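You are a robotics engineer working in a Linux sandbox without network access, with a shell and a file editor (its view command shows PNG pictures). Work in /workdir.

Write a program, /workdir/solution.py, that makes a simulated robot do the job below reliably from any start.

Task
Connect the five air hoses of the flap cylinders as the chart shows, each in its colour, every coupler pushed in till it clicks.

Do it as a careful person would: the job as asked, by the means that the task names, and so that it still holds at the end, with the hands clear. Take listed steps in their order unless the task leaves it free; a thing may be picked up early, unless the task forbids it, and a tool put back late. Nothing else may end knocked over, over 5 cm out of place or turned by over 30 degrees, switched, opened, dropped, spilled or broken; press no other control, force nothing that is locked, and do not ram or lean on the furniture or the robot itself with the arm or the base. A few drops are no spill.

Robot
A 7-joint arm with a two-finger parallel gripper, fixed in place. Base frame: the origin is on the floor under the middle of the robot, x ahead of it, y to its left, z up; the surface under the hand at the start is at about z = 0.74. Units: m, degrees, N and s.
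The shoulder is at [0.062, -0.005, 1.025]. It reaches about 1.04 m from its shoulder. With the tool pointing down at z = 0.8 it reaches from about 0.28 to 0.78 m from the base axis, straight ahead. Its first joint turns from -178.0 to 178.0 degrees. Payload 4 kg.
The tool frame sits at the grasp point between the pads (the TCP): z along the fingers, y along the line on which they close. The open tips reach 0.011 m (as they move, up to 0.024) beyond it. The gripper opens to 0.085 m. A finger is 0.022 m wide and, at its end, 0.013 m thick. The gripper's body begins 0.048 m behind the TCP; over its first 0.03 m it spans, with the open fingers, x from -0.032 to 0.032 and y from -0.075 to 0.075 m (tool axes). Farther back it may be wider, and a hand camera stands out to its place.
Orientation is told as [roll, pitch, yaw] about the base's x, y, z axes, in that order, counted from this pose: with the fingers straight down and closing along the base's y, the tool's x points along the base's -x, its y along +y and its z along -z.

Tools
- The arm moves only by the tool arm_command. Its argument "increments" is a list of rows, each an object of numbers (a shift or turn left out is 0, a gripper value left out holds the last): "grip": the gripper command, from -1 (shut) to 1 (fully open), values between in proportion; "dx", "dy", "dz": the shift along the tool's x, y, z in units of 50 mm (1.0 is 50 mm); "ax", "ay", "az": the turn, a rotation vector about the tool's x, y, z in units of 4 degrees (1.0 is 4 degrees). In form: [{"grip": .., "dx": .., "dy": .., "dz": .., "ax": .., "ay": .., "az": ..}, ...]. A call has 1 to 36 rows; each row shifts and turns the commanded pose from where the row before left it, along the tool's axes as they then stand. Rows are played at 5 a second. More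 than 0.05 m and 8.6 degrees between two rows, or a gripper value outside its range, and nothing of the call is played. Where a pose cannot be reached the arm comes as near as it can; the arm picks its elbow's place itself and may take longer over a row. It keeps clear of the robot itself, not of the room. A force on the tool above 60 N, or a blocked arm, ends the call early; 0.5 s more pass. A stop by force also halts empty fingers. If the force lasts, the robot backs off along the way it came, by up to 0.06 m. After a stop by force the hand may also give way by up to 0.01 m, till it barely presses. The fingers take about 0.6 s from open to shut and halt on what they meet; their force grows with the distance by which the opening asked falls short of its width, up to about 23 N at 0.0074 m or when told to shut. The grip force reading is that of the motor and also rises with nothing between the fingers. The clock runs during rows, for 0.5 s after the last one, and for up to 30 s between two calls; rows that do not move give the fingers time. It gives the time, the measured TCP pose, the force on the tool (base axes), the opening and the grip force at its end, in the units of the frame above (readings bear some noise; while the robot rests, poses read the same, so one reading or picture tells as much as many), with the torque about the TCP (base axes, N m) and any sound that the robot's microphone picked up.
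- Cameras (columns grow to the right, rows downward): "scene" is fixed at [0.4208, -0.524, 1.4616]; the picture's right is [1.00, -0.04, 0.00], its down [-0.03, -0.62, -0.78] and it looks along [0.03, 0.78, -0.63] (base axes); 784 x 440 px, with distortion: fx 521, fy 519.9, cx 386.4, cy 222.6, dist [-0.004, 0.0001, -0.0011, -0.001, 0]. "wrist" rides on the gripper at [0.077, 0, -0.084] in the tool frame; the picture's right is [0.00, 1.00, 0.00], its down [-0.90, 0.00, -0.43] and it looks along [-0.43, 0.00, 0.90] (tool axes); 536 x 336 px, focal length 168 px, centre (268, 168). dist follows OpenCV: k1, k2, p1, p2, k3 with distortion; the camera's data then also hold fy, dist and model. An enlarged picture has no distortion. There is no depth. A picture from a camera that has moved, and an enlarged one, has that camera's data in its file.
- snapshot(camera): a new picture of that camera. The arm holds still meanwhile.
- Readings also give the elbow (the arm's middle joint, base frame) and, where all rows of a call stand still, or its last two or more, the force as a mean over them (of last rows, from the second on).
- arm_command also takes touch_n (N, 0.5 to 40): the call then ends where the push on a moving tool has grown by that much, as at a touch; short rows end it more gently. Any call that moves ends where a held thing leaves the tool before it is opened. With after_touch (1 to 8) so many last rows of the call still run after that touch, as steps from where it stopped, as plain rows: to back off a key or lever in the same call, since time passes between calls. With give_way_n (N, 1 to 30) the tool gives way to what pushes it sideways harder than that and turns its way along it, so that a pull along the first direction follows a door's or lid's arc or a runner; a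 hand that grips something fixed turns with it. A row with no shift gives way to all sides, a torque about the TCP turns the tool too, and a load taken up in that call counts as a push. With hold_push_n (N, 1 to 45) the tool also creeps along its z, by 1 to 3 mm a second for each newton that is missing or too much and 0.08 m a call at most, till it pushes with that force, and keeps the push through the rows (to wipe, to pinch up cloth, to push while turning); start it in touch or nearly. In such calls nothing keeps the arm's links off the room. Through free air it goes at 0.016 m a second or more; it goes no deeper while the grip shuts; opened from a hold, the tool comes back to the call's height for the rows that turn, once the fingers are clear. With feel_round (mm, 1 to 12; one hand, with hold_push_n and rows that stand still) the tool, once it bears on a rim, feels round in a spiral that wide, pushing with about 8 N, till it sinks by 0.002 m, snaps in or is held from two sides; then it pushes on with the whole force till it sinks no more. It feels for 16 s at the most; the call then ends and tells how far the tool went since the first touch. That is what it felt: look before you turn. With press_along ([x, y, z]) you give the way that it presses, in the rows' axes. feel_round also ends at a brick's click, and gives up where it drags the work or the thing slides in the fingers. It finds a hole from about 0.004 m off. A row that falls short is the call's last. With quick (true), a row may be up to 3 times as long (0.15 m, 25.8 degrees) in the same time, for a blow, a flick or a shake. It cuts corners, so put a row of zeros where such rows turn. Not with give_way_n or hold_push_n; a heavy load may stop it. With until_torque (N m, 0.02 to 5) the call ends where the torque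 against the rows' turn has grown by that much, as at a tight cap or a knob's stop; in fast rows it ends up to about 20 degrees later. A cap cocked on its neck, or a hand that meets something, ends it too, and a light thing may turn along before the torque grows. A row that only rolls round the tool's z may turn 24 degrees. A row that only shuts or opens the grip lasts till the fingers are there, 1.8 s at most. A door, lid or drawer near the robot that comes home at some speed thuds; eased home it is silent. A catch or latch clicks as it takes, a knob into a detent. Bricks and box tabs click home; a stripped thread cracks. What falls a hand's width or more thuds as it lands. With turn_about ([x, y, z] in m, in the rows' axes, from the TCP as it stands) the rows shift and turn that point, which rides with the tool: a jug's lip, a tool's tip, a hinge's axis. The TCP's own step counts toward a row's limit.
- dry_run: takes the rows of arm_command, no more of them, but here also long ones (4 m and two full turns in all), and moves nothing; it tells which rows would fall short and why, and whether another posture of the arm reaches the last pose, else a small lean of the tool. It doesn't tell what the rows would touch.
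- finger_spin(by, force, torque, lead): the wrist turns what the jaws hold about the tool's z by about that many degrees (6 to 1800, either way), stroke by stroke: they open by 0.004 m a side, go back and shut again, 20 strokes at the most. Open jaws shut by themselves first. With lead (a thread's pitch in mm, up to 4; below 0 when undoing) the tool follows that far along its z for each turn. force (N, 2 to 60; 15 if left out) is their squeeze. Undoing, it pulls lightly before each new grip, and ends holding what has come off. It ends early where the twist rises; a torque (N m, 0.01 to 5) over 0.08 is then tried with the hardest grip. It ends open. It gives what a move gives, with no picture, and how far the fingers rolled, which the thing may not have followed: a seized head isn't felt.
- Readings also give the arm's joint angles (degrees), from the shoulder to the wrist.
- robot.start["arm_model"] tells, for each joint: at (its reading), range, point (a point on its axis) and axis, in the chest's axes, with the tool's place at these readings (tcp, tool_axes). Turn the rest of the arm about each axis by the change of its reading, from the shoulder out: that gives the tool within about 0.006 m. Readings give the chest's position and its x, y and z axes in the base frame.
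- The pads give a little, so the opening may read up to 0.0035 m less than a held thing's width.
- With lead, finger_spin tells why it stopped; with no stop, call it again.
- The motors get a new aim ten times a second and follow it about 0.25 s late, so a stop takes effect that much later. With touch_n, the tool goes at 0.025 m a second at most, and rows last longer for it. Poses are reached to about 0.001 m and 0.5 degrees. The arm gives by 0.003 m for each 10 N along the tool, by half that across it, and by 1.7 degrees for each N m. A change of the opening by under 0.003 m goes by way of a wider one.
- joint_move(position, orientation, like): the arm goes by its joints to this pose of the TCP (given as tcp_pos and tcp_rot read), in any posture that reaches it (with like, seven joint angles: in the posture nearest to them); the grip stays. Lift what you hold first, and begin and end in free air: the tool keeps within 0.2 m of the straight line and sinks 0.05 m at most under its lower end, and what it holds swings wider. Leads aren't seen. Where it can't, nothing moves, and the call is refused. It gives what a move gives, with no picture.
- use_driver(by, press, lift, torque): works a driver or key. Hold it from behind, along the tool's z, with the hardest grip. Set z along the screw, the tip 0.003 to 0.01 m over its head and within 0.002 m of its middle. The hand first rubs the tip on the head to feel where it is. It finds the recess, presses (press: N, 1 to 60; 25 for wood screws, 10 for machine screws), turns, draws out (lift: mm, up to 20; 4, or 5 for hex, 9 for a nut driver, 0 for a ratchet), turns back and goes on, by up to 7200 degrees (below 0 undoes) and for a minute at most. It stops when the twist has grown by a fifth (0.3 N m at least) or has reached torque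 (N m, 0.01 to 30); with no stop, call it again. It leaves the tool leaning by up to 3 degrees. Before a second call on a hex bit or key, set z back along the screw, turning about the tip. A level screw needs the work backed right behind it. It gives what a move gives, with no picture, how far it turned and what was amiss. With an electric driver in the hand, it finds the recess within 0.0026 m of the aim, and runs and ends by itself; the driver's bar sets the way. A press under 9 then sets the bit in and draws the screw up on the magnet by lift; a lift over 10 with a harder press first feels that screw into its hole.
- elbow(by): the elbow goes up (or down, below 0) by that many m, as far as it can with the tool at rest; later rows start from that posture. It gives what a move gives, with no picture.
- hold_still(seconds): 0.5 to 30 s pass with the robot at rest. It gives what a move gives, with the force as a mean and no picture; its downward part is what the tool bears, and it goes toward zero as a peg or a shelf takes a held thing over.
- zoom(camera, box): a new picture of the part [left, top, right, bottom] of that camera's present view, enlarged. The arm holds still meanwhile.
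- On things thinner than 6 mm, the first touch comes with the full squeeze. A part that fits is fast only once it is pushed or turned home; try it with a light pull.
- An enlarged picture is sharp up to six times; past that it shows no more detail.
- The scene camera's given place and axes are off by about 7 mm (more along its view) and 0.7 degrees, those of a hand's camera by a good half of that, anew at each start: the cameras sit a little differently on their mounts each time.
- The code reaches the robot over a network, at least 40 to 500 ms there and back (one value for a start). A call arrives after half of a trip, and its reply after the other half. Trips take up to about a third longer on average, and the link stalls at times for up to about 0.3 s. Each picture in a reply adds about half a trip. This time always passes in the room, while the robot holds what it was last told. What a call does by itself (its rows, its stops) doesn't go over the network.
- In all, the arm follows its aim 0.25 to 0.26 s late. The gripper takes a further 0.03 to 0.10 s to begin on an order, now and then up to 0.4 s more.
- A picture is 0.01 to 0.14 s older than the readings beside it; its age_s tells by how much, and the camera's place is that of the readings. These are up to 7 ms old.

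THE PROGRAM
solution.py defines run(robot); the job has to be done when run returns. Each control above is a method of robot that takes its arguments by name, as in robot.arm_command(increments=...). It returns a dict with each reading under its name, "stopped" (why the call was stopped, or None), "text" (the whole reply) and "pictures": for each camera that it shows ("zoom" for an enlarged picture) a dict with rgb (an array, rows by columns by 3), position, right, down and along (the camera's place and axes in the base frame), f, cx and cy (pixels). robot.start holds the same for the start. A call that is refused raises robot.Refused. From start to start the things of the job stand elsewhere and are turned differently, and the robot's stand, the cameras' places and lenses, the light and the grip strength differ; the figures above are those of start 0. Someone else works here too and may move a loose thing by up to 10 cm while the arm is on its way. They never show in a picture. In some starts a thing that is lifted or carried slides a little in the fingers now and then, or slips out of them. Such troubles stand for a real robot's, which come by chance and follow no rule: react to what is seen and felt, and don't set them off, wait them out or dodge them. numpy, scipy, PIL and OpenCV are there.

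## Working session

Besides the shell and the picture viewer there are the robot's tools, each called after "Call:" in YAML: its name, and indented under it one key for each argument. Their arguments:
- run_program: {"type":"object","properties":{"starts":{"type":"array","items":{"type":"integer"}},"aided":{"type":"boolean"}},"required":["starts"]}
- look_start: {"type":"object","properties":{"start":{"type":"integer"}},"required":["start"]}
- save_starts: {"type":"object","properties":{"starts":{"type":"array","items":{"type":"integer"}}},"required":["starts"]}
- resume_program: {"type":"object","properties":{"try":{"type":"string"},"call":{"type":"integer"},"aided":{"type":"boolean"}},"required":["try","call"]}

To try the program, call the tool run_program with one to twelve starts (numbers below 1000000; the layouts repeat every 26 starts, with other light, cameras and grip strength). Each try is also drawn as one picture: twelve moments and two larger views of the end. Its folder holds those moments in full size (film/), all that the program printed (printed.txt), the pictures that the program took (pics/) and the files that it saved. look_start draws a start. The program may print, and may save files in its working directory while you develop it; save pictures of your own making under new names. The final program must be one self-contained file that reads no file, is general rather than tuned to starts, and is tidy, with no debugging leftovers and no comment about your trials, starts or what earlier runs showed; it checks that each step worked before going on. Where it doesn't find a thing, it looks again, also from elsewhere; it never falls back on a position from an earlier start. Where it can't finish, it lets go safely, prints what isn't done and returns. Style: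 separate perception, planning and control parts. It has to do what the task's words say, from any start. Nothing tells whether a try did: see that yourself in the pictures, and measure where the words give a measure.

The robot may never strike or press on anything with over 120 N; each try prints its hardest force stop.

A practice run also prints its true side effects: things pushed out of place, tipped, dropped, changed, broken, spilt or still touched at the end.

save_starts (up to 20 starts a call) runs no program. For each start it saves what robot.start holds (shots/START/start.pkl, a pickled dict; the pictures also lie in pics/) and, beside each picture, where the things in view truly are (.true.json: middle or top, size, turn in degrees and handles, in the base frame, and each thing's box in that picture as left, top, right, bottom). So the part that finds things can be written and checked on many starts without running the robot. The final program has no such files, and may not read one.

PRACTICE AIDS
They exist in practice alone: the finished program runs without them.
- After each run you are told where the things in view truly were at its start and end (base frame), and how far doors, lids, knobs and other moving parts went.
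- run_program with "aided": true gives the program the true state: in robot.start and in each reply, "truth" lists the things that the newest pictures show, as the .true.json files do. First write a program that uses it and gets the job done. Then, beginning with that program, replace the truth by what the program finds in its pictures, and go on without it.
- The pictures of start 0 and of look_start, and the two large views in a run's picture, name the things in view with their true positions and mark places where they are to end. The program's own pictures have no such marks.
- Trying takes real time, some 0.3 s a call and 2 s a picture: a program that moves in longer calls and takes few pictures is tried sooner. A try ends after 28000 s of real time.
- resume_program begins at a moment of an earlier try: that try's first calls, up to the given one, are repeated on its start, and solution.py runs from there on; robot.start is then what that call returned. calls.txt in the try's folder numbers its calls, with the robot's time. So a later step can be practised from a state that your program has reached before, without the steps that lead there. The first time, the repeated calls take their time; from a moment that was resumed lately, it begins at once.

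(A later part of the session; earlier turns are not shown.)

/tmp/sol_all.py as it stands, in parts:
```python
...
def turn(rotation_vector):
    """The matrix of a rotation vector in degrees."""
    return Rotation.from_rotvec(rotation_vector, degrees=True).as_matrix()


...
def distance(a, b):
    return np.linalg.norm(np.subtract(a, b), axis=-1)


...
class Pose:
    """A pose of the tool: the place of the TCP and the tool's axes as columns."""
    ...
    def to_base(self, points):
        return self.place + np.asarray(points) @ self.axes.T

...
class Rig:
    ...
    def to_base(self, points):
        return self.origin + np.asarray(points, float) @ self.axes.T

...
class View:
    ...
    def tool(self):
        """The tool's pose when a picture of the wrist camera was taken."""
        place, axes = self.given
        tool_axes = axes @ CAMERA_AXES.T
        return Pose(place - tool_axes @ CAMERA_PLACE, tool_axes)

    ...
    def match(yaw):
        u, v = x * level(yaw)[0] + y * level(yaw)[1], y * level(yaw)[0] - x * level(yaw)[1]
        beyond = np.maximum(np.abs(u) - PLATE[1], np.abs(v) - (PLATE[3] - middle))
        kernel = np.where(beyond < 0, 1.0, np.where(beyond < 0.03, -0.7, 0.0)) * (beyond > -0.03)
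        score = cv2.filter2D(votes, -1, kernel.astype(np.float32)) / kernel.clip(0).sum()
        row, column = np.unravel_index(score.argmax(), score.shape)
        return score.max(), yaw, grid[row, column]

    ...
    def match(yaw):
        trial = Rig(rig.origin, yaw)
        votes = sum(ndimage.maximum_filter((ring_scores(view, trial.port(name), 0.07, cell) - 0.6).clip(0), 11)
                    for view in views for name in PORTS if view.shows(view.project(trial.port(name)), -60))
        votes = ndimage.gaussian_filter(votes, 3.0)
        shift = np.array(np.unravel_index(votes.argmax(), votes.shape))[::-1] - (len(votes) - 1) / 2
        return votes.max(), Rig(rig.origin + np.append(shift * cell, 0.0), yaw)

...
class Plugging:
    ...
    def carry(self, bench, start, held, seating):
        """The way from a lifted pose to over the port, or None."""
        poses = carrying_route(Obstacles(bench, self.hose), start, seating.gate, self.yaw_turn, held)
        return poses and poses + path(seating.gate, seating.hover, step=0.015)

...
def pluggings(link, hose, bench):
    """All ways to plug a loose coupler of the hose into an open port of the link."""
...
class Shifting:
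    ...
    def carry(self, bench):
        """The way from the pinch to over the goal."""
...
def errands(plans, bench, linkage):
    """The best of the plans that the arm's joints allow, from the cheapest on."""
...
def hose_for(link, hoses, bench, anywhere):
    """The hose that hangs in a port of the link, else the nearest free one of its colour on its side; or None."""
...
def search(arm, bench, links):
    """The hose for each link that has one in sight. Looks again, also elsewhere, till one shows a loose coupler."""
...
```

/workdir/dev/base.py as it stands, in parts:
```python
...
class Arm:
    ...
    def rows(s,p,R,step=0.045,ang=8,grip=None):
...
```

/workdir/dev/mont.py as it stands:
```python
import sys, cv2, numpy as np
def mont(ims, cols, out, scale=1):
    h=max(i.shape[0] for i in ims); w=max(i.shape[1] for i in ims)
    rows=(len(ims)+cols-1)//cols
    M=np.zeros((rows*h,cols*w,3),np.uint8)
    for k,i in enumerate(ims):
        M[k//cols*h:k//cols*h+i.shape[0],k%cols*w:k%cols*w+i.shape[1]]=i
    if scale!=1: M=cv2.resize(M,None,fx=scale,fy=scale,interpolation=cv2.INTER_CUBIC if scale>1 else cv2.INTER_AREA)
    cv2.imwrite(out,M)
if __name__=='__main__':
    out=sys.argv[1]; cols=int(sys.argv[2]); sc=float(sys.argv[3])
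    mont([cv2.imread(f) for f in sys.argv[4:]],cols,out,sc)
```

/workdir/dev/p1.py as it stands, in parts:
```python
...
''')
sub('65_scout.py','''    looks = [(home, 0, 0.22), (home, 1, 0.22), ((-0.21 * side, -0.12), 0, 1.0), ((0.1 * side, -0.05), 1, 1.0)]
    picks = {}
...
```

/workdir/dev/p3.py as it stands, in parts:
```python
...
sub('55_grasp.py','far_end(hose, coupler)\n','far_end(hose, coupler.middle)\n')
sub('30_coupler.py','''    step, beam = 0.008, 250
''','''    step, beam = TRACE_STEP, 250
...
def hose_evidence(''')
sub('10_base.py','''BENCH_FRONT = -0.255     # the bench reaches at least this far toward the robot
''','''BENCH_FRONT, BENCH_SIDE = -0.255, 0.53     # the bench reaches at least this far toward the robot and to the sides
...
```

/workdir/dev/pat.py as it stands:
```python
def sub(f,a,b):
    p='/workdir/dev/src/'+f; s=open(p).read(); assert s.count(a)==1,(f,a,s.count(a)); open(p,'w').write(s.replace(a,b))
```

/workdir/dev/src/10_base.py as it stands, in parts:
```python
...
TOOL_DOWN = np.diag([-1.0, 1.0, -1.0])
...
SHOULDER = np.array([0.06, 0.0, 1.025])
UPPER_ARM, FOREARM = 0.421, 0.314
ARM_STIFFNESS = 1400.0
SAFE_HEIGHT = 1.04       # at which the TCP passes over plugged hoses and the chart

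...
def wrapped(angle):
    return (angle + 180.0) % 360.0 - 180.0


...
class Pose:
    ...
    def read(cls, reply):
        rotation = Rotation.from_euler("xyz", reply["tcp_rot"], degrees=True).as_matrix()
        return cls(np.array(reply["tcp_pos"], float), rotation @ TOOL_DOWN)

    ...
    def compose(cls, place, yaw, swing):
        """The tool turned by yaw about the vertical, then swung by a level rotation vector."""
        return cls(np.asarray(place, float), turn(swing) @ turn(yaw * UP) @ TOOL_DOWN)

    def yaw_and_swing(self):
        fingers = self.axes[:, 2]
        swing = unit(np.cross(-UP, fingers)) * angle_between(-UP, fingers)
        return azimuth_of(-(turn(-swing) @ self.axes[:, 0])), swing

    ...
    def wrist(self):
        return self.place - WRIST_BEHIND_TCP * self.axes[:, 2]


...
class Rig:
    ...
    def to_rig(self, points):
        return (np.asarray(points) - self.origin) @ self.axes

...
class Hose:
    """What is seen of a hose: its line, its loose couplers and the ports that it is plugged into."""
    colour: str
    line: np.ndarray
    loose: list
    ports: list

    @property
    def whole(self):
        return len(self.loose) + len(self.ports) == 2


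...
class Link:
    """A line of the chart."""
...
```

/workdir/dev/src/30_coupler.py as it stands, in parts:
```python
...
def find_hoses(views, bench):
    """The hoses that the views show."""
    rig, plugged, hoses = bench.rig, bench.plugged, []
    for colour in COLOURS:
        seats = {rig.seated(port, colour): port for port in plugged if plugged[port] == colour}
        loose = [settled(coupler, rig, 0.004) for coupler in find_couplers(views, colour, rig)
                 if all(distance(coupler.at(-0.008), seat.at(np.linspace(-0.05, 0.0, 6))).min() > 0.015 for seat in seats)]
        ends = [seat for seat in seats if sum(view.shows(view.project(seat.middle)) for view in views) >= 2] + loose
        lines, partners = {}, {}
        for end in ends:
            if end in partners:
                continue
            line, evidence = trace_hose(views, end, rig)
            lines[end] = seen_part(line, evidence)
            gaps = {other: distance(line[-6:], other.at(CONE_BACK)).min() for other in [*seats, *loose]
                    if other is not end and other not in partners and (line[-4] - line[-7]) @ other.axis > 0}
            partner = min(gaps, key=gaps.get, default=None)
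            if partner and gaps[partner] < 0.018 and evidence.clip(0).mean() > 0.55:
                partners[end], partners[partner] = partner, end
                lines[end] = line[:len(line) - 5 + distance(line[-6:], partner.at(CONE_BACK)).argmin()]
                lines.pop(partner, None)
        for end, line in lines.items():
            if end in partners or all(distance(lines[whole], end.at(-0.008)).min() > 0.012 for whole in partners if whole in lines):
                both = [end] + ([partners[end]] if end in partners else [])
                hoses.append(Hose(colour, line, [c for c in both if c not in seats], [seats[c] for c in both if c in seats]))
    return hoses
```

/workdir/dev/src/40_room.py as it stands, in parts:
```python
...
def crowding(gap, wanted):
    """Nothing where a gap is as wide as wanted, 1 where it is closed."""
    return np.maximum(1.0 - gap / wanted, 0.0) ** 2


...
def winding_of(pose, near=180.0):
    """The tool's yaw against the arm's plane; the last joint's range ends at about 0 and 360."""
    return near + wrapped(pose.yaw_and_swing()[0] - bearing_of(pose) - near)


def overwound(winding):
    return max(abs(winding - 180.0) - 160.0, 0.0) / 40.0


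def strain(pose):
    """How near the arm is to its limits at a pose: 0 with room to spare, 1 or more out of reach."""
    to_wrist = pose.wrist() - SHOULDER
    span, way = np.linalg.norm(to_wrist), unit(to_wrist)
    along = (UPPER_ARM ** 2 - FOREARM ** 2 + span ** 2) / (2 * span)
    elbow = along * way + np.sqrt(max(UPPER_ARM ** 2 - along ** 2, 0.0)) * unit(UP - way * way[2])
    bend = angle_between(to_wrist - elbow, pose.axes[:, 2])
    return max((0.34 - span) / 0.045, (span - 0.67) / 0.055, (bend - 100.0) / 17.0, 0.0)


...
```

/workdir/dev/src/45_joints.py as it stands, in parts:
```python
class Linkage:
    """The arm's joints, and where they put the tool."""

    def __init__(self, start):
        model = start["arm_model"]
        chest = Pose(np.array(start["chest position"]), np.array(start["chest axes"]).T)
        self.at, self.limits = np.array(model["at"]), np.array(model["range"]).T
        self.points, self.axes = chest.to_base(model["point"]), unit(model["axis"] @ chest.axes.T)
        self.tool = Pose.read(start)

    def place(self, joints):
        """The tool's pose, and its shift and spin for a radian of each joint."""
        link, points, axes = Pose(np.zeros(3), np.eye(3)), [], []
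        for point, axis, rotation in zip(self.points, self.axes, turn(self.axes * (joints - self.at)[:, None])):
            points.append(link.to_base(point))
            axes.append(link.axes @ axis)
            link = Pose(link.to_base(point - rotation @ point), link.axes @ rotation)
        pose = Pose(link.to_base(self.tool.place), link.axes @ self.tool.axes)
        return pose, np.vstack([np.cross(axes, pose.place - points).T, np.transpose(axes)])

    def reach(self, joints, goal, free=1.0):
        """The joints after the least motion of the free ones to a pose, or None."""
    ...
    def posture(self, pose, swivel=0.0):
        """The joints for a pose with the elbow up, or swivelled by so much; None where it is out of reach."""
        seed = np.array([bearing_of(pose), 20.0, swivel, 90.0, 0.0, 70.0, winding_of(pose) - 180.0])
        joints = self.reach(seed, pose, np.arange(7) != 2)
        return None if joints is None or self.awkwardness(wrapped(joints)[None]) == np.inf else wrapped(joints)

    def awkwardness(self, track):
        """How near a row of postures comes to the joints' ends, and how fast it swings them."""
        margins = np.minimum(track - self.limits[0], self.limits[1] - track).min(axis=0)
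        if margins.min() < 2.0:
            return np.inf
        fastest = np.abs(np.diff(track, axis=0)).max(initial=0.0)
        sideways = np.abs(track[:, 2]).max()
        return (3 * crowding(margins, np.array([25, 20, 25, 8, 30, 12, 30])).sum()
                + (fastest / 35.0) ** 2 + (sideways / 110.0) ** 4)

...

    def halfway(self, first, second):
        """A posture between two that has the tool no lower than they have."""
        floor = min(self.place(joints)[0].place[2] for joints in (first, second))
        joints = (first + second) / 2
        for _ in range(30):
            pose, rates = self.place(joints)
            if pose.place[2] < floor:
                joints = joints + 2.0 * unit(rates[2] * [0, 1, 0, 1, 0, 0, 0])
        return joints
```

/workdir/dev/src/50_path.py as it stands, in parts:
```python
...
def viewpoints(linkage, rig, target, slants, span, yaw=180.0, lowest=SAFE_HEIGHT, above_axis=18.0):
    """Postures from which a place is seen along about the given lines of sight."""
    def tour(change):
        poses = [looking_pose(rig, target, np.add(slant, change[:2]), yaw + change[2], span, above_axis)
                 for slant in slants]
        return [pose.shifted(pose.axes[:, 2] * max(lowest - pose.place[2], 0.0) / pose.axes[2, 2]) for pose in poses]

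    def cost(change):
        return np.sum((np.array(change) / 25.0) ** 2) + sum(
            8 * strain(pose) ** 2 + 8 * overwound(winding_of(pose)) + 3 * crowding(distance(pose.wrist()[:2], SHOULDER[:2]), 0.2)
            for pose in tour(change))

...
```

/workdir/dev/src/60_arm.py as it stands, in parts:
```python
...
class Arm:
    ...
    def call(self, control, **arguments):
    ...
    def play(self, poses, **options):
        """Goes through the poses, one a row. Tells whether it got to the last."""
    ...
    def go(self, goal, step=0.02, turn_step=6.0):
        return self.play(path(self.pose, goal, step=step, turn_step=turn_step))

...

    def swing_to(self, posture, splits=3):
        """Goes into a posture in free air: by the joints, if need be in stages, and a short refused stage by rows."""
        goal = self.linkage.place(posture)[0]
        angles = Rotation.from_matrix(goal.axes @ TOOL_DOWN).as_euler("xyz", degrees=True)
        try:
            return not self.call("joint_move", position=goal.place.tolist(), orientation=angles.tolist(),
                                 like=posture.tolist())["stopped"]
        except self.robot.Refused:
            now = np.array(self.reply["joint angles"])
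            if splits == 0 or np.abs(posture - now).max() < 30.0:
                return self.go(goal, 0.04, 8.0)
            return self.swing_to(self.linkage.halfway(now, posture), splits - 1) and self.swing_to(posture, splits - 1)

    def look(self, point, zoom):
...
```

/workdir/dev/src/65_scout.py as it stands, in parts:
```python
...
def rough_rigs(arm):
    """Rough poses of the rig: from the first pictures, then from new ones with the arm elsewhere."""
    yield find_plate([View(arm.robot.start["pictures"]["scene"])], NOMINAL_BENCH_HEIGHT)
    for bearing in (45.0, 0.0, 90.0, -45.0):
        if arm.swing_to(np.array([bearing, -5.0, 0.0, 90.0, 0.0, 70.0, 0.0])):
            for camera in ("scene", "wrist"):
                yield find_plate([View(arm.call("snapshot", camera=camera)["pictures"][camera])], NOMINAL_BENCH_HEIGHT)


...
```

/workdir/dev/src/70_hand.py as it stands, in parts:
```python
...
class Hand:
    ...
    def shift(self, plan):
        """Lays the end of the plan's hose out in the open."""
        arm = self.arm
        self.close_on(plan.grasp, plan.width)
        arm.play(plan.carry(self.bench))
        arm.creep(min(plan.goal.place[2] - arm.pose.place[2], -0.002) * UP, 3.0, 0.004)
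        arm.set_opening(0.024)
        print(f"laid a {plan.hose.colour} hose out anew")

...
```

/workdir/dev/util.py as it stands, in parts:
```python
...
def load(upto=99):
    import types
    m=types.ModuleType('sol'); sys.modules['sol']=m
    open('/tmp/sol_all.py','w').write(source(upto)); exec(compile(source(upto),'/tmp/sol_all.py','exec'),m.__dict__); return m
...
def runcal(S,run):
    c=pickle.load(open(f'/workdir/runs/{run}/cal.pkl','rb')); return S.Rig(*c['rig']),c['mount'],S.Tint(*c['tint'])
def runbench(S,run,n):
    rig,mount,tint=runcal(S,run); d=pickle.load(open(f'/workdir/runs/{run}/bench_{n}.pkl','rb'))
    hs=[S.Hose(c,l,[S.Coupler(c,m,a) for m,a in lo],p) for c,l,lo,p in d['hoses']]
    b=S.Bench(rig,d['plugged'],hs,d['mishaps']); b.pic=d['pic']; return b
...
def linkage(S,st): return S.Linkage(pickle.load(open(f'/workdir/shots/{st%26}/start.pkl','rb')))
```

```bash
cd /workdir/dev; cat > t41.py <<'EOF'
from util import *
import re,ast
S=load(); np.set_printoptions(suppress=True,linewidth=200,precision=3)
MAST=np.array([-0.047,0.167])
def parts(L,j):
    link,pts=S.Pose(np.zeros(3),np.eye(3)),[]
    for point,axis,rot in zip(L.points,L.axes,S.turn(L.axes*(j-L.at)[:,None])):
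        pts.append(link.to_base(point)); link=S.Pose(link.to_base(point-rot@point),link.axes@rot)
    return np.array(pts)
for d in sorted(glob.glob(f'/workdir/runs/{sys.argv[1]}_*')):
    st=int(d.split('start')[1]); L=linkage(S,st); segs=[[]]; names=['']
    for l in open(d+'/log.txt',errors='ignore'):
        if 'survey cpu' in l: segs.append([]); names.append('')
        if m:=re.search(r'begin cpu \S+ (.*?) from',l): names[-1]=m.group(1)
        if (m:=re.search(r' j (\[.*?\])',l)): segs[-1].append(np.array(ast.literal_eval(m.group(1))))
    out=[]
    for n,s in zip(names,segs):
        if not s: continue
        s=np.array(s); P=[parts(L,j) for j in s]; g=min(S.distance(np.linspace(p[[1,3]],p[[3,5]],15)[...,:2],MAST).min() for p in P); ez=min(p[3][2] for p in P)
        if s[:,5].min()<8 or g<0.07 or np.abs(s[:,2]).max()>75: out.append(f"{n}: j6 {s[:,5].min():.0f} j3 {np.abs(s[:,2]).max():.0f} g {g:.2f} ez {ez:.2f}")
    print(st,' | '.join(out))
EOF
python3 t41.py 018; python3 t41.py 014
```

```text
10 red->AIR hd -10: j6 -12 j3 42 g 0.07 ez 1.25 | yellow->A hd 30: j6 -12 j3 48 g 0.09 ez 1.24 | yellow->left ROD hd -20: j6 13 j3 46 g 0.04 ez 1.22 | blue->B hd 20: j6 -20 j3 50 g 0.07 ez 1.25 | blue->left REAR hd -20: j6 -4 j3 50 g 0.07 ez 1.25 | blue->D hd -30: j6 -22 j3 44 g 0.08 ez 1.17 | yellow->right ROD hd 40: j6 -2 j3 64 g 0.09 ez 1.16
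11 red->AIR hd -10: j6 -14 j3 37 g 0.07 ez 1.27 | yellow->A hd 30: j6 -6 j3 48 g 0.07 ez 1.25 | yellow->left ROD hd -20: j6 9 j3 43 g 0.06 ez 1.26 | blue->B hd 20: j6 -14 j3 46 g 0.09 ez 1.25 | blue->left REAR hd -20: j6 -10 j3 50 g 0.08 ez 1.26 | blue->D hd -30: j6 -24 j3 39 g 0.07 ez 1.16 | yellow->C hd -20: j6 -30 j3 36 g 0.07 ez 1.17
14 red->AIR hd -10: j6 -15 j3 38 g 0.07 ez 1.26 | yellow->A hd 30: j6 -12 j3 54 g 0.07 ez 1.21 | yellow->left ROD hd -20: j6 2 j3 55 g 0.03 ez 1.20 | blue->B hd 20: j6 -13 j3 47 g 0.10 ez 1.24 | blue->left REAR hd -20: j6 -10 j3 50 g 0.09 ez 1.26 | blue->D hd -30: j6 -24 j3 36 g 0.07 ez 1.17 | blue->right REAR hd 20: j6 -0 j3 36 g 0.14 ez 1.24
16 red->IN hd 60: j6 0 j3 53 g 0.07 ez 1.21 | red->AIR hd -10: j6 -26 j3 34 g 0.06 ez 1.29 | yellow->left ROD hd -50: j6 23 j3 81 g 0.06 ez 1.23 | yellow->A hd 20: j6 -16 j3 62 g 0.07 ez 1.17 | blue->B hd 20: j6 -8 j3 69 g 0.07 ez 1.20 | SHIFT blue w 0.006 to [-0.2, -0.13, 0.03]: j6 -14 j3 47 g 0.06 ez 1.36 | blue->left REAR hd -20: j6 -29 j3 52 g 0.11 ez 1.27 | yellow->C hd -20: j6 -38 j3 62 g 0.15 ez 1.12
17 : j6 25 j3 14 g 0.07 ez 1.34 | red->AIR hd -10: j6 -32 j3 36 g 0.06 ez 1.30 | yellow->A hd 30: j6 3 j3 53 g 0.06 ez 1.25 | yellow->left ROD hd -20: j6 41 j3 38 g 0.06 ez 1.33 | SHIFT blue w 0.014 to [-0.34, -0.14, -0.02]: j6 12 j3 14 g 0.06 ez 1.36 | blue->left REAR hd -30: j6 -85 j3 138 g 0.01 ez 1.09 | SHIFT blue w 0.006 to [-0.02, -0.21, 0.06]: j6 30 j3 24 g 0.06 ez 1.33 | yellow->left ROD hd -70: j6 5 j3 56 g 0.06 ez 1.19 | yellow->left ROD hd -50: j6 3 j3 94 g 0.06 ez 1.25 | : j6 71 j3 79 g 0.07 ez 1.40 | yellow->A hd -40: j6 28 j3 38 g 0.06 ez 1.35 | SHIFT blue w 0.014 to [-0.33, -0.15, -0.02]: j6 18 j3 10 g 0.06 ez 1.36 | blue->B hd 20: j6 -10 j3 64 g 0.08 ez 1.12 | blue->D hd -30: j6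 -39 j3 46 g 0.12 ez 1.16 | blue->right REAR hd 20: j6 -1 j3 34 g 0.14 ez 1.24 | yellow->right ROD hd 30: j6 -13 j3 25 g 0.20 ez 1.13 | yellow->C hd -10: j6 -26 j3 40 g 0.10 ez 1.24
19 red->IN hd 40: j6 1 j3 53 g 0.09 ez 1.23 | red->AIR hd -10: j6 -8 j3 44 g 0.07 ez 1.26 | blue->left REAR hd -50: j6 18 j3 43 g 0.05 ez 1.22 | blue->B hd 10: j6 -38 j3 46 g 0.07 ez 1.30 | yellow->A hd 20: j6 -34 j3 28 g 0.07 ez 1.24 | : j6 79 j3 37 g 0.02 ez 1.32 | yellow->left ROD hd -30: j6 -15 j3 29 g 0.04 ez 1.23 | blue->D hd -20: j6 -33 j3 40 g 0.14 ez 1.31 | yellow->right ROD hd 60: j6 -13 j3 45 g 0.10 ez 1.15 | yellow->C hd 0: j6 -40 j3 38 g 0.10 ez 1.30
2 red->IN hd 80: j6 -2 j3 77 g 0.07 ez 1.20 | SHIFT red w 0.006 to [0.11, -0.17, 0.01]: j6 24 j3 74 g 0.07 ez 1.32 | red->AIR hd 0: j6 -29 j3 56 g 0.08 ez 1.28 | yellow->A hd 30: j6 -12 j3 59 g 0.09 ez 1.26 | yellow->left ROD hd -20: j6 5 j3 49 g 0.03 ez 1.26 | blue->left REAR hd -40: j6 4 j3 84 g 0.06 ez 1.21 | blue->B hd 10: j6 -44 j3 50 g 0.11 ez 1.21 | blue->D hd -20: j6 -36 j3 36 g 0.09 ez 1.18
20 : j6 27 j3 41 g 0.07 ez 1.32 | red->IN hd 40: j6 25 j3 53 g 0.06 ez 1.21 | red->AIR hd -10: j6 -23 j3 31 g 0.07 ez 1.30 | yellow->left ROD hd -30: j6 10 j3 53 g 0.03 ez 1.22 | yellow->A hd 20: j6 -24 j3 57 g 0.08 ez 1.19 | blue->B hd 20: j6 -10 j3 76 g 0.06 ez 1.25 | blue->left REAR hd -20: j6 -21 j3 50 g 0.10 ez 1.28 | blue->D hd -30: j6 -31 j3 38 g 0.11 ez 1.18 | yellow->right ROD hd 30: j6 4 j3 32 g 0.16 ez 1.14 | yellow->C hd 10: j6 -16 j3 60 g 0.11 ez 1.21
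3 red->AIR hd -10: j6 -13 j3 29 g 0.09 ez 1.29 | yellow->left ROD hd -40: j6 29 j3 43 g 0.07 ez 1.21 | yellow->A hd 20: j6 -11 j3 47 g 0.09 ez 1.26 | blue->left REAR hd -30: j6 -4 j3 50 g 0.09 ez 1.26 | blue->B hd 10: j6 -17 j3 44 g 0.15 ez 1.26 | blue->D hd -30: j6 -40 j3 36 g 0.11 ez 1.14 | blue->right REAR hd 20: j6 2 j3 40 g 0.15 ez 1.21 | yellow->right ROD hd 20: j6 4 j3 51 g 0.18 ez 1.12 | yellow->C hd 10: j6 -10 j3 52 g 0.13 ez 1.23
5 red->AIR hd -10: j6 -34 j3 56 g 0.07 ez 1.24 | yellow->left ROD hd -40: j6 11 j3 50 g 0.05 ez 1.16 | yellow->A hd 30: j6 -21 j3 60 g 0.07 ez 1.17 | blue->B hd 20: j6 -24 j3 53 g 0.06 ez 1.25 | SHIFT blue w 0.006 to [-0.21, -0.13, 0.02]: j6 19 j3 92 g 0.06 ez 1.36 | blue->right REAR hd 60: j6 -14 j3 36 g 0.09 ez 1.18 | blue->D hd -10: j6 -42 j3 50 g 0.14 ez 1.26 | yellow->right ROD hd 40: j6 -2 j3 66 g 0.12 ez 1.10 | yellow->C hd 0: j6 45 j3 55 g 0.07 ez 1.31
6 red->AIR hd -10: j6 -8 j3 39 g 0.07 ez 1.26 | blue->left REAR hd -40: j6 25 j3 44 g 0.07 ez 1.24 | blue->B hd 10: j6 -29 j3 40 g 0.07 ez 1.29 | yellow->left ROD hd -40: j6 41 j3 49 g 0.04 ez 1.16 | yellow->A hd 10: j6 -29 j3 40 g 0.11 ez 1.30 | blue->D hd -30: j6 -22 j3 47 g 0.08 ez 1.19 | yellow->C hd -20: j6 -37 j3 48 g 0.08 ez 1.20
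7 red->AIR hd 0: j6 -3 j3 49 g 0.10 ez 1.23 | blue->B hd 10: j6 -18 j3 33 g 0.10 ez 1.20 | blue->left REAR hd -20: j6 -7 j3 49 g 0.09 ez 1.24 | yellow->A hd 10: j6 -21 j3 34 g 0.12 ez 1.29 | blue->D hd -30: j6 -28 j3 43 g 0.08 ez 1.12 | yellow->C hd -20: j6 -25 j3 38 g 0.09 ez 1.19
0 red->AIR hd -10: j6 -7 j3 36 g 0.08 ez 1.27 | yellow->left ROD hd -30: j6 29 j3 44 g 0.05 ez 1.22 | yellow->A hd 20: j6 -24 j3 45 g 0.08 ez 1.26 | blue->left REAR hd -30: j6 10 j3 49 g 0.06 ez 1.24 | blue->B hd 10: j6 -29 j3 38 g 0.12 ez 1.29 | blue->D hd -20: j6 -29 j3 36 g 0.11 ez 1.30 | yellow->right ROD hd 40: j6 2 j3 61 g 0.09 ez 1.15 | yellow->C hd -10: j6 -36 j3 57 g 0.09 ez 1.30 | : j6 47 j3 2 g 0.07 ez 1.31 | : j6 62 j3 3 g 0.06 ez 1.35
1 yellow->left ROD hd -30: j6 35 j3 40 g 0.03 ez 1.23 | yellow->A hd 30: j6 -27 j3 50 g 0.09 ez 1.25 | blue->B hd 40: j6 -8 j3 56 g 0.09 ez 1.21 | blue->left REAR hd -20: j6 -15 j3 50 g 0.03 ez 1.26 | blue->D hd -50: j6 3 j3 53 g 0.07 ez 1.25 | blue->right REAR hd 20: j6 -4 j3 60 g 0.14 ez 1.17 | yellow->right ROD hd 50: j6 -10 j3 58 g 0.10 ez 1.16 | yellow->C hd -20: j6 -32 j3 47 g 0.11 ez 1.29
12 red->IN hd 60: j6 -10 j3 59 g 0.08 ez 1.19 | red->AIR hd -10: j6 -35 j3 52 g 0.09 ez 1.26 | blue->B hd 20: j6 -14 j3 70 g 0.08 ez 1.24 | : j6 66 j3 5 g 0.06 ez 1.35 | blue->left REAR hd -30: j6 -0 j3 34 g 0.09 ez 1.34 | yellow->left ROD hd -60: j6 -2 j3 55 g 0.08 ez 1.20 | blue->right REAR hd 40: j6 5 j3 44 g 0.11 ez 1.19 | blue->D hd -30: j6 -37 j3 41 g 0.15 ez 1.31 | yellow->right ROD hd 40: j6 -11 j3 41 g 0.16 ez 1.12 | yellow->C hd 0: j6 -26 j3 49 g 0.08 ez 1.25
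13 red->AIR hd -10: j6 -1 j3 38 g 0.08 ez 1.23 | blue->B hd 10: j6 -21 j3 27 g 0.08 ez 1.30 | yellow->A hd 10: j6 -44 j3 46 g 0.08 ez 1.24 | yellow->C hd -10: j6 -41 j3 39 g 0.09 ez 1.26 | blue->D hd -10: j6 -23 j3 36 g 0.10 ez 1.25
15 
18 red->AIR hd 0: j6 -12 j3 56 g 0.08 ez 1.22 | yellow->left ROD hd -40: j6 41 j3 44 g 0.06 ez 1.16 | yellow->A hd 20: j6 -14 j3 38 g 0.08 ez 1.28 | blue->left REAR hd 0: j6 -42 j3 45 g 0.10 ez 1.19 | SHIFT blue w 0.006 to [-0.12, -0.12, 0.11]: j6 48 j3 73 g 0.07 ez 1.20 | blue->D hd -30: j6 -16 j3 46 g 0.13 ez 1.19 | yellow->C hd 0: j6 22 j3 77 g 0.11 ez 1.27 | blue->B hd 0: j6 -56 j3 48 g 0.11 ez 1.26
21 : j6 28 j3 85 g 0.09 ez 1.32 | red->AIR hd -10: j6 -24 j3 35 g 0.08 ez 1.29 | blue->left REAR hd -40: j6 5 j3 52 g 0.07 ez 1.26 | blue->B hd 10: j6 -31 j3 56 g 0.08 ez 1.26 | yellow->left ROD hd -50: j6 39 j3 49 g 0.03 ez 1.18 | yellow->A hd 10: j6 -39 j3 50 g 0.15 ez 1.23 | blue->right REAR hd 30: j6 -1 j3 49 g 0.14 ez 1.21
23 : j6 31 j3 89 g 0.09 ez 1.34 | SHIFT red w 0.006 to [-0.3, -0.17, -0.01]: j6 15 j3 47 g 0.04 ez 1.28 | red->AIR hd -10: j6 -16 j3 30 g 0.09 ez 1.28 | yellow->left ROD hd -40: j6 28 j3 46 g 0.06 ez 1.22 | yellow->A hd 20: j6 -12 j3 51 g 0.09 ez 1.25 | blue->B hd 20: j6 -6 j3 49 g 0.10 ez 1.24 | blue->left REAR hd -20: j6 -16 j3 48 g 0.11 ez 1.27
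24 red->AIR hd -10: j6 -26 j3 48 g 0.08 ez 1.27 | SHIFT yellow w 0.006 to [-0.26, -0.15, 0.01]: j6 53 j3 20 g 0.07 ez 1.22 | yellow->left ROD hd -20: j6 32 j3 16 g 0.06 ez 1.31 | blue->left REAR hd -30: j6 -1 j3 49 g 0.08 ez 1.21 | yellow->C hd -20: j6 -28 j3 36 g 0.10 ez 1.17 | blue->D hd 30: j6 -35 j3 65 g 0.07 ez 1.17 | yellow->C hd -20: j6 -32 j3 50 g 0.12 ez 1.31
4 red->AIR hd -10: j6 -8 j3 42 g 0.09 ez 1.26 | yellow->left ROD hd -30: j6 34 j3 45 g 0.02 ez 1.22 | yellow->A hd 30: j6 -20 j3 49 g 0.09 ez 1.28 | blue->left REAR hd -30: j6 15 j3 48 g 0.03 ez 1.24 | blue->B hd 10: j6 -47 j3 42 g 0.11 ez 1.28 | yellow->C hd -20: j6 -31 j3 40 g 0.06 ez 1.22 | blue->right REAR hd 20: j6 2 j3 51 g 0.11 ez 1.22 | blue->D hd -10: j6 -41 j3 44 g 0.10 ez 1.33
8 red->AIR hd -10: j6 -28 j3 40 g 0.07 ez 1.29 | yellow->left ROD hd -50: j6 12 j3 49 g 0.07 ez 1.21 | yellow->A hd 20: j6 -16 j3 61 g 0.10 ez 1.18 | blue->left REAR hd -30: j6 -17 j3 49 g 0.07 ez 1.25 | blue->B hd 0: j6 -38 j3 45 g 0.18 ez 1.25 | SHIFT red w 0.006 to [-0.19, -0.13, 0.02]: j6 33 j3 14 g 0.07 ez 1.33 | SHIFT red w 0.006 to [-0.18, -0.14, 0.01]: j6 56 j3 15 g 0.07 ez 1.25 | SHIFT red w 0.006 to [-0.17, -0.15, 0.01]: j6 61 j3 9 g 0.07 ez 1.25 | red->AIR hd -10: j6 -25 j3 26 g 0.13 ez 1.30
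9 red->AIR hd -10: j6 -12 j3 27 g 0.09 ez 1.29 | yellow->A hd 20: j6 -22 j3 51 g 0.09 ez 1.22 | yellow->left ROD hd -20: j6 0 j3 48 g 0.06 ez 1.26 | blue->B hd 10: j6 -30 j3 53 g 0.09 ez 1.25 | blue->left REAR hd -20: j6 -13 j3 44 g 0.11 ez 1.29 | yellow->C hd -10: j6 -43 j3 78 g 0.15 ez 1.27
```

```bash
cd /workdir/dev; cat > p6.py <<'EOF'
from pat import sub
sub('10_base.py','''UPPER_ARM, FOREARM = 0.421, 0.314
''','''UPPER_ARM, FOREARM = 0.421, 0.314
MAST = np.array([-0.047, 0.167])     # the camera mast on the robot's stand
''')
sub('40_room.py','''def strain(pose):''','''def mast_gap(*points):
    """The level distance of the mast from the line through the points."""
    return distance(np.linspace(points[:-1], points[1:], 12)[..., :2], MAST).min()


def strain(pose):''')
sub('40_room.py','''    return max((0.34 - span) / 0.045, (span - 0.67) / 0.055, (bend - 100.0) / 17.0, 0.0)''',
'''    return max((0.34 - span) / 0.045, (span - 0.67) / 0.055, (bend - 100.0) / 17.0,
               (0.14 - distance(pose.wrist()[:2], MAST)) / 0.04, 0.0)''')
sub('45_joints.py','''    def place(self, joints):
        """The tool's pose, and its shift and spin for a radian of each joint."""
        link, points, axes = Pose(np.zeros(3), np.eye(3)), [], []
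''','''    def chain(self, joints):
        """The tool's pose, and a point on each joint's axis with that axis."""
        link, points, axes = Pose(np.zeros(3), np.eye(3)), [], []
''')
sub('45_joints.py','''        pose = Pose(link.to_base(self.tool.place), link.axes @ self.tool.axes)
        return pose, np.vstack''','''        return Pose(link.to_base(self.tool.place), link.axes @ self.tool.axes), points, axes

    def place(self, joints):
        """The tool's pose, and its shift and spin for a radian of each joint."""
        pose, points, axes = self.chain(joints)
        return pose, np.vstack''')
sub('45_joints.py','''        """How near a row of postures comes to the joints' ends, and how fast it swings them."""''','''        """How near a row of postures comes to the joints' ends and the mast, and how fast it swings the joints."""''')
sub('45_joints.py','''        sideways = np.abs(track[:, 2]).max()
''','''        sideways = np.abs(track[:, 2]).max()
        gap = min(mast_gap(*self.chain(joints)[1][1::2]) for joints in track[::2])
''')
sub('45_joints.py','''                + (fastest / 35.0) ** 2 + (sideways / 110.0) ** 4)''','''                + (fastest / 35.0) ** 2 + (sideways / 110.0) ** 4 + 1.5 * crowding(gap - 0.055, 0.045))''')
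sub('50_path.py','''            8 * strain(pose) ** 2 + 8 * overwound(winding_of(pose)) + 3 * crowding(distance(pose.wrist()[:2], SHOULDER[:2]), 0.2)
            for pose in tour(change))''','''            8 * strain(pose) ** 2 + 8 * overwound(winding_of(pose)) + 3 * crowding(distance(pose.wrist()[:2], SHOULDER[:2]), 0.2)
            + 12 * crowding(mast_gap(SHOULDER, pose.wrist()) - 0.08, 0.05) for pose in tour(change))''')
sub('60_arm.py','''    def swing_to(self, posture, splits=3):
        """Goes into a posture in free air: by the joints, if need be in stages, and a short refused stage by rows."""
        goal = self.linkage.place(posture)[0]
        angles = Rotation.from_matrix(goal.axes @ TOOL_DOWN).as_euler("xyz", degrees=True)
        try:
            return not self.call("joint_move", position=goal.place.tolist(), orientation=angles.tolist(),
                                 like=posture.tolist())["stopped"]
        except self.robot.Refused:
            now = np.array(self.reply["joint angles"])
            if splits == 0 or np.abs(posture - now).max() < 30.0:
                return self.go(goal, 0.04, 8.0)
            return self.swing_to(self.linkage.halfway(now, posture), splits - 1) and self.swing_to(posture, splits - 1)
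''','''    def move_joints(self, posture):
        goal = self.linkage.place(posture)[0]
        angles = Rotation.from_matrix(goal.axes @ TOOL_DOWN).as_euler("xyz", degrees=True)
        try:
            return not self.call("joint_move", position=goal.place.tolist(), orientation=angles.tolist(),
                                 like=posture.tolist())["stopped"]
        except self.robot.Refused:
            return False

    def swing_to(self, posture):
        """Goes into a posture in free air; where there is no way, it sets out anew from above the bench."""
        if self.move_joints(posture):
            return True
        joints = self.reply["joint angles"]
        above = raised_posture(30.0, (joints[6] + posture[6]) / 2)
        if not self.move_joints(above):
            self.go(Pose.compose(self.linkage.place(above)[0].place, self.pose.yaw_and_swing()[0], np.zeros(3)), 0.04, 8.0)
        return self.move_joints(posture)
''')
sub('45_joints.py','''class Linkage:''','''def raised_posture(bearing, roll=0.0):
    """The joints for the hand pointing down from high up."""
    return np.array([bearing, 10.0, 0.0, 85.0, 0.0, 80.0, roll])


class Linkage:''')
s=open('/workdir/dev/src/45_joints.py').read(); a=s.index('    def halfway('); open('/workdir/dev/src/45_joints.py','w').write(s[:a].rstrip()+'\n\n\n')
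sub('65_scout.py','''(45.0, 0.0, 90.0, -45.0):
        if arm.swing_to(np.array([bearing, -5.0, 0.0, 90.0, 0.0, 70.0, 0.0])):''','''(40.0, 0.0, 75.0, -45.0):
        if arm.swing_to(raised_posture(bearing)):''')
sub('30_coupler.py','''                hoses.append(Hose(colour, line, [c for c in both if c not in seats], [seats[c] for c in both if c in seats]))''',
'''                ports = [seats[c] for c in both if c in seats]
                line = line[::-1] if ports and end not in seats else line
                hoses.append(Hose(colour, line, [c for c in both if c not in seats], ports))''')
sub('10_base.py','''    """What is seen of a hose: its line, its loose couplers and the ports that it is plugged into."""''','''    """What is seen of a hose: its line (from a port, if it has one), its loose couplers and its ports."""''')
sub('70_hand.py','''        arm.play(plan.carry(self.bench))
''','''        arm.play(plan.carry(self.bench), touch_n=8.0)
''')
EOF
python3 p6.py; ./build.sh; cat > t42.py <<'EOF'
from util import *
import re,time
S=load(); np.set_printoptions(suppress=True,linewidth=200,precision=2)
L=linkage(S,0); print(L.place(S.raised_posture(30))[0].place)
for run in sys.argv[1:]:
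    st=int(run.split('start')[1]); L=linkage(S,st); log=open(f'/workdir/runs/{run}/log.txt',errors='ignore').read().splitlines(); n=None
    rig=runcal(S,run)[0]
    for u in (-0.21,0.21):
      for sl in S.SURVEY_SLANTS:
        T=rig.to_base([u,-0.12,-0.01]); js=S.viewpoints(L,rig,T,sl,0.44)
        if u<0: print(' ',u,[round(S.mast_gap(*L.chain(j)[1][1::2]),2) for j in js],[(rig.to_rig(L.place(j)[0].to_base(S.CAMERA_PLACE))-rig.to_rig(T)).round(2).tolist() for j in js])
    for l in log:
        if m:=re.match(r'\[(\d+) \d+s\] survey',l): n=int(m.group(1))
        if m:=re.search(r'begin cpu \S+ (\w+)->(.+?) (hd \S+) .*(lean \d+).* (cost \S+)',l):
            colour,port=m.group(1,2)
            if port not in ('left ROD','left REAR','A','IN'): continue
            b=runbench(S,run,n); link=S.Link(colour,{'left ROD':('left ROD','A'),'A':('left ROD','A'),'left REAR':('left REAR','B'),'IN':('IN','AIR')}[port])
            h=S.hose_for(link,b.hoses,b,False); es=S.errands(S.pluggings(link,h,b),b,L)
            if not es: print(run,n,m.groups(),'NONE'); continue
            e=es[0]; tr=[e.posture]
            for p in (e.way_down+e.onward)[1:]: tr.append(L.reach(tr[-1],p))
            print(run,n,*m.groups(),'->',e.plan.seating.port,'hd',round(S.wrapped(e.plan.seating.heading-rig.yaw-90)),e.plan.grasp.lean,f'cost {e.plan.cost:.1f} {e.cost:.1f} swivel {e.posture[2]:.0f} gap {min(S.mast_gap(*L.chain(j)[1][1::2]) for j in tr):.3f}')
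EOF
python3 t42.py 018_start19 018_start17 018_start2 018_start14 014_start4
```

```text
2123 solution.py
[0.42 0.21 1.1 ]
  -0.21 [np.float64(0.07), np.float64(0.19), np.float64(0.2)] [[-0.06, -0.12, 0.42], [0.23, -0.12, 0.36], [0.09, 0.12, 0.41]]
  -0.21 [np.float64(0.17), np.float64(0.2), np.float64(0.15)] [[0.09, -0.15, 0.4], [0.24, 0.07, 0.36], [-0.08, 0.08, 0.43]]
018_start19 24 red IN hd 40 lean 45 cost 2.7 -> IN hd 40 45.0 cost 2.7 3.6 swivel 0 gap 0.095
018_start19 85 blue left REAR hd -50 lean 45 cost 1.8 -> left REAR hd -70 45.0 cost 2.0 2.2 swivel -35 gap 0.102
018_start19 148 yellow A hd 20 lean 45 cost 2.3 -> A hd 20 45.0 cost 2.3 3.8 swivel 35 gap 0.061
018_start19 189 yellow left ROD hd -30 lean 38 cost 0.6 -> left ROD hd -30 38.0 cost 0.6 2.9 swivel -35 gap 0.053
  -0.21 [np.float64(0.16), np.float64(0.2), np.float64(0.2)] [[-0.06, -0.12, 0.42], [0.23, -0.12, 0.36], [0.09, 0.12, 0.41]]
  -0.21 [np.float64(0.19), np.float64(0.2), np.float64(0.15)] [[0.0, -0.15, 0.41], [0.16, 0.07, 0.4], [-0.16, 0.07, 0.4]]
018_start17 22 red IN hd 50 lean 52 cost 2.5 -> IN hd 50 52.0 cost 2.5 2.9 swivel 35 gap 0.087
018_start17 81 yellow A hd 30 lean 45 cost 1.5 -> A hd 30 45.0 cost 1.5 1.8 swivel 35 gap 0.090
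018_start17 113 yellow left ROD hd -20 lean 45 cost 0.2 -> left ROD hd -20 45.0 cost 0.2 0.4 swivel -35 gap 0.139
018_start17 160 blue left REAR hd -30 lean 45 cost 1.7 -> left REAR hd -10 52.0 cost 2.7 3.2 swivel -35 gap 0.158
018_start17 225 yellow left ROD hd -70 lean 45 cost 1.8 -> left ROD hd -90 45.0 cost 2.6 3.0 swivel -35 gap 0.097
018_start17 241 yellow left ROD hd -50 lean 45 cost 4.0 -> left ROD hd -70 45.0 cost 4.3 4.8 swivel -35 gap 0.083
018_start17 284 yellow A hd -40 lean 45 cost 2.8 -> A hd -40 45.0 cost 2.8 3.7 swivel -35 gap 0.171
018_start17 360 blue left REAR hd 20 lean 45 cost 1.9 -> left REAR hd 20 45.0 cost 1.9 3.1 swivel 35 gap 0.139
  -0.21 [np.float64(0.12), np.float64(0.2), np.float64(0.2)] [[-0.06, -0.12, 0.42], [0.23, -0.12, 0.36], [0.09, 0.12, 0.41]]
  -0.21 [np.float64(0.2), np.float64(0.2), np.float64(0.16)] [[0.09, -0.15, 0.4], [0.24, 0.07, 0.36], [-0.08, 0.08, 0.43]]
018_start2 23 red IN hd 80 lean 45 cost 4.8 -> IN hd 80 45.0 cost 4.8 4.9 swivel -35 gap 0.203
018_start2 107 yellow A hd 30 lean 45 cost 1.5 -> A hd 30 45.0 cost 1.5 1.7 swivel 0 gap 0.137
018_start2 136 yellow left ROD hd -20 lean 45 cost 0.1 -> left ROD hd -20 45.0 cost 0.1 0.3 swivel -35 gap 0.108
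018_start2 165 blue left REAR hd -40 lean 45 cost 2.5 -> B hd 20 45.0 cost 2.8 3.1 swivel 35 gap 0.111
  -0.21 [np.float64(0.12), np.float64(0.2), np.float64(0.2)] [[-0.06, -0.12, 0.42], [0.23, -0.12, 0.36], [0.09, 0.12, 0.41]]
  -0.21 [np.float64(0.2), np.float64(0.2), np.float64(0.17)] [[0.09, -0.15, 0.4], [0.24, 0.07, 0.36], [-0.08, 0.08, 0.43]]
018_start14 23 red IN hd 50 lean 45 cost 1.7 -> IN hd 50 45.0 cost 1.7 2.0 swivel 0 gap 0.139
018_start14 81 yellow A hd 30 lean 38 cost 2.2 -> A hd 30 38.0 cost 2.2 2.3 swivel 0 gap 0.178
018_start14 110 yellow left ROD hd -20 lean 38 cost 0.4 -> left ROD hd -20 38.0 cost 0.4 0.5 swivel -35 gap 0.102
018_start14 168 blue left REAR hd -20 lean 45 cost 0.2 -> left REAR hd 0 45.0 cost 0.4 0.5 swivel 0 gap 0.141
  -0.21 [np.float64(0.07), np.float64(0.19), np.float64(0.2)] [[-0.06, -0.12, 0.42], [0.23, -0.12, 0.36], [0.09, 0.12, 0.41]]
  -0.21 [np.float64(0.17), np.float64(0.2), np.float64(0.15)] [[0.09, -0.15, 0.4], [0.24, 0.07, 0.36], [-0.08, 0.08, 0.43]]
014_start4 115 red IN hd 60 lean 45 cost 2.0 -> IN hd 60 45.0 cost 2.0 2.5 swivel 35 gap 0.079
014_start4 171 yellow left ROD hd -30 lean 45 cost 1.8 -> left ROD hd -50 45.0 cost 2.0 2.9 swivel -35 gap 0.067
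014_start4 196 yellow A hd 30 lean 45 cost 0.5 -> A hd 30 45.0 cost 0.5 0.6 swivel 0 gap 0.180
014_start4 225 blue left REAR hd -30 lean 45 cost 3.3 -> left REAR hd -70 45.0 cost 4.2 4.4 swivel -35 gap 0.102
```

```bash
cd /workdir && ls dev/src && wc -l dev/src/*.py && cat dev/build.sh && ls runs | tail -15 && cat dev/src/80_job.py
```

```text
10_base.py
20_view.py
30_coupler.py
40_room.py
45_joints.py
50_path.py
55_grasp.py
60_arm.py
65_scout.py
70_hand.py
80_job.py
  276 dev/src/10_base.py
  297 dev/src/20_view.py
  321 dev/src/30_coupler.py
  124 dev/src/40_room.py
   73 dev/src/45_joints.py
  104 dev/src/50_path.py
  399 dev/src/55_grasp.py
  136 dev/src/60_arm.py
   80 dev/src/65_scout.py
  161 dev/src/70_hand.py
   61 dev/src/80_job.py
 2032 total
#!/bin/bash
cd /workdir
if [ "$1" = clean ]; then cat dev/src/*.py > solution.py; else cat dev/src/*.py dev/tail.py > solution.py; fi
python3 -m py_compile solution.py && wc -l solution.py
015_start0
016_start0
017_start0
018_start10
018_start11
018_start14
018_start16
018_start17
018_start19
018_start2
018_start20
018_start3
018_start5
018_start6
018_start7
# ======================================================================================
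# Control: the job
# ======================================================================================

POOR_PLAN = 6.0          # the cost above which a hose is first laid out anew
TRIES = (5, 9)           # how many steps may bring a link no further, in the first and the second round


def step(arm, bench, links, patient):
    """Plugs in one coupler of one of the links or, where none can be taken well, lays a hose out anew."""
    picks = search(arm, bench, links)
    if not picks:
        raise Setback(f"can't find the {links[0]}")
    if patient:
        picks = {link: hose for link, hose in picks.items() if overhangs(hose, bench.rig)} or picks
    hand = Hand(arm, bench)
    ways = errands([plan for link, hose in picks.items() for plan in pluggings(link, hose, bench)], bench, arm.linkage)
    good = [errand for errand in ways if errand.cost < POOR_PLAN or not patient]
    if hand.carry_out(good):
        return
    if hand.carry_out(errands([plan for hose in picks.values() for plan in shiftings(hose, bench)], bench, arm.linkage)):
        return
    if not hand.carry_out(ways[len(good):]):
        raise Setback(f"no way to take the {links[0]}")


def open_links(links, bench):
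    return [link for link in links if len(bench.done_ends(link)) < 2]


def connect(arm, bench, links):
    """Works on the links till all are seen to be done or the tries are used up."""
    fruitless = Counter()
    for tries in (*TRIES, TRIES[-1]):
        while due := next_links([link for link in open_links(links, bench) if fruitless[link] < tries], bench):
            count = len(bench.plugged)
            try:
                step(arm, bench, due, patient=fruitless[due[0]] % 3 < 2)
            except (Setback, arm.robot.Refused) as setback:
                print(setback)
            if arm.pops:
                inspect(arm, bench)
            if len(bench.plugged) <= count:
                fruitless.update(due)
        inspect(arm, bench)
        if not open_links(links, bench):
            return


def run(robot):
    arm = Arm(robot)
    arm.withdraw()
    rig = find_rig(arm)
    links = find_links(arm, rig) if rig else []
    if not links:
        print(f"not done: no hose is connected, as the {'chart' if rig else 'rig'} wasn't made out")
        return
    bench = Bench(rig)
    connect(arm, bench, links)
    left = open_links(links, bench)
    print("not done: " + "; ".join(map(str, left)) if left else "done: all five hoses are connected")
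```

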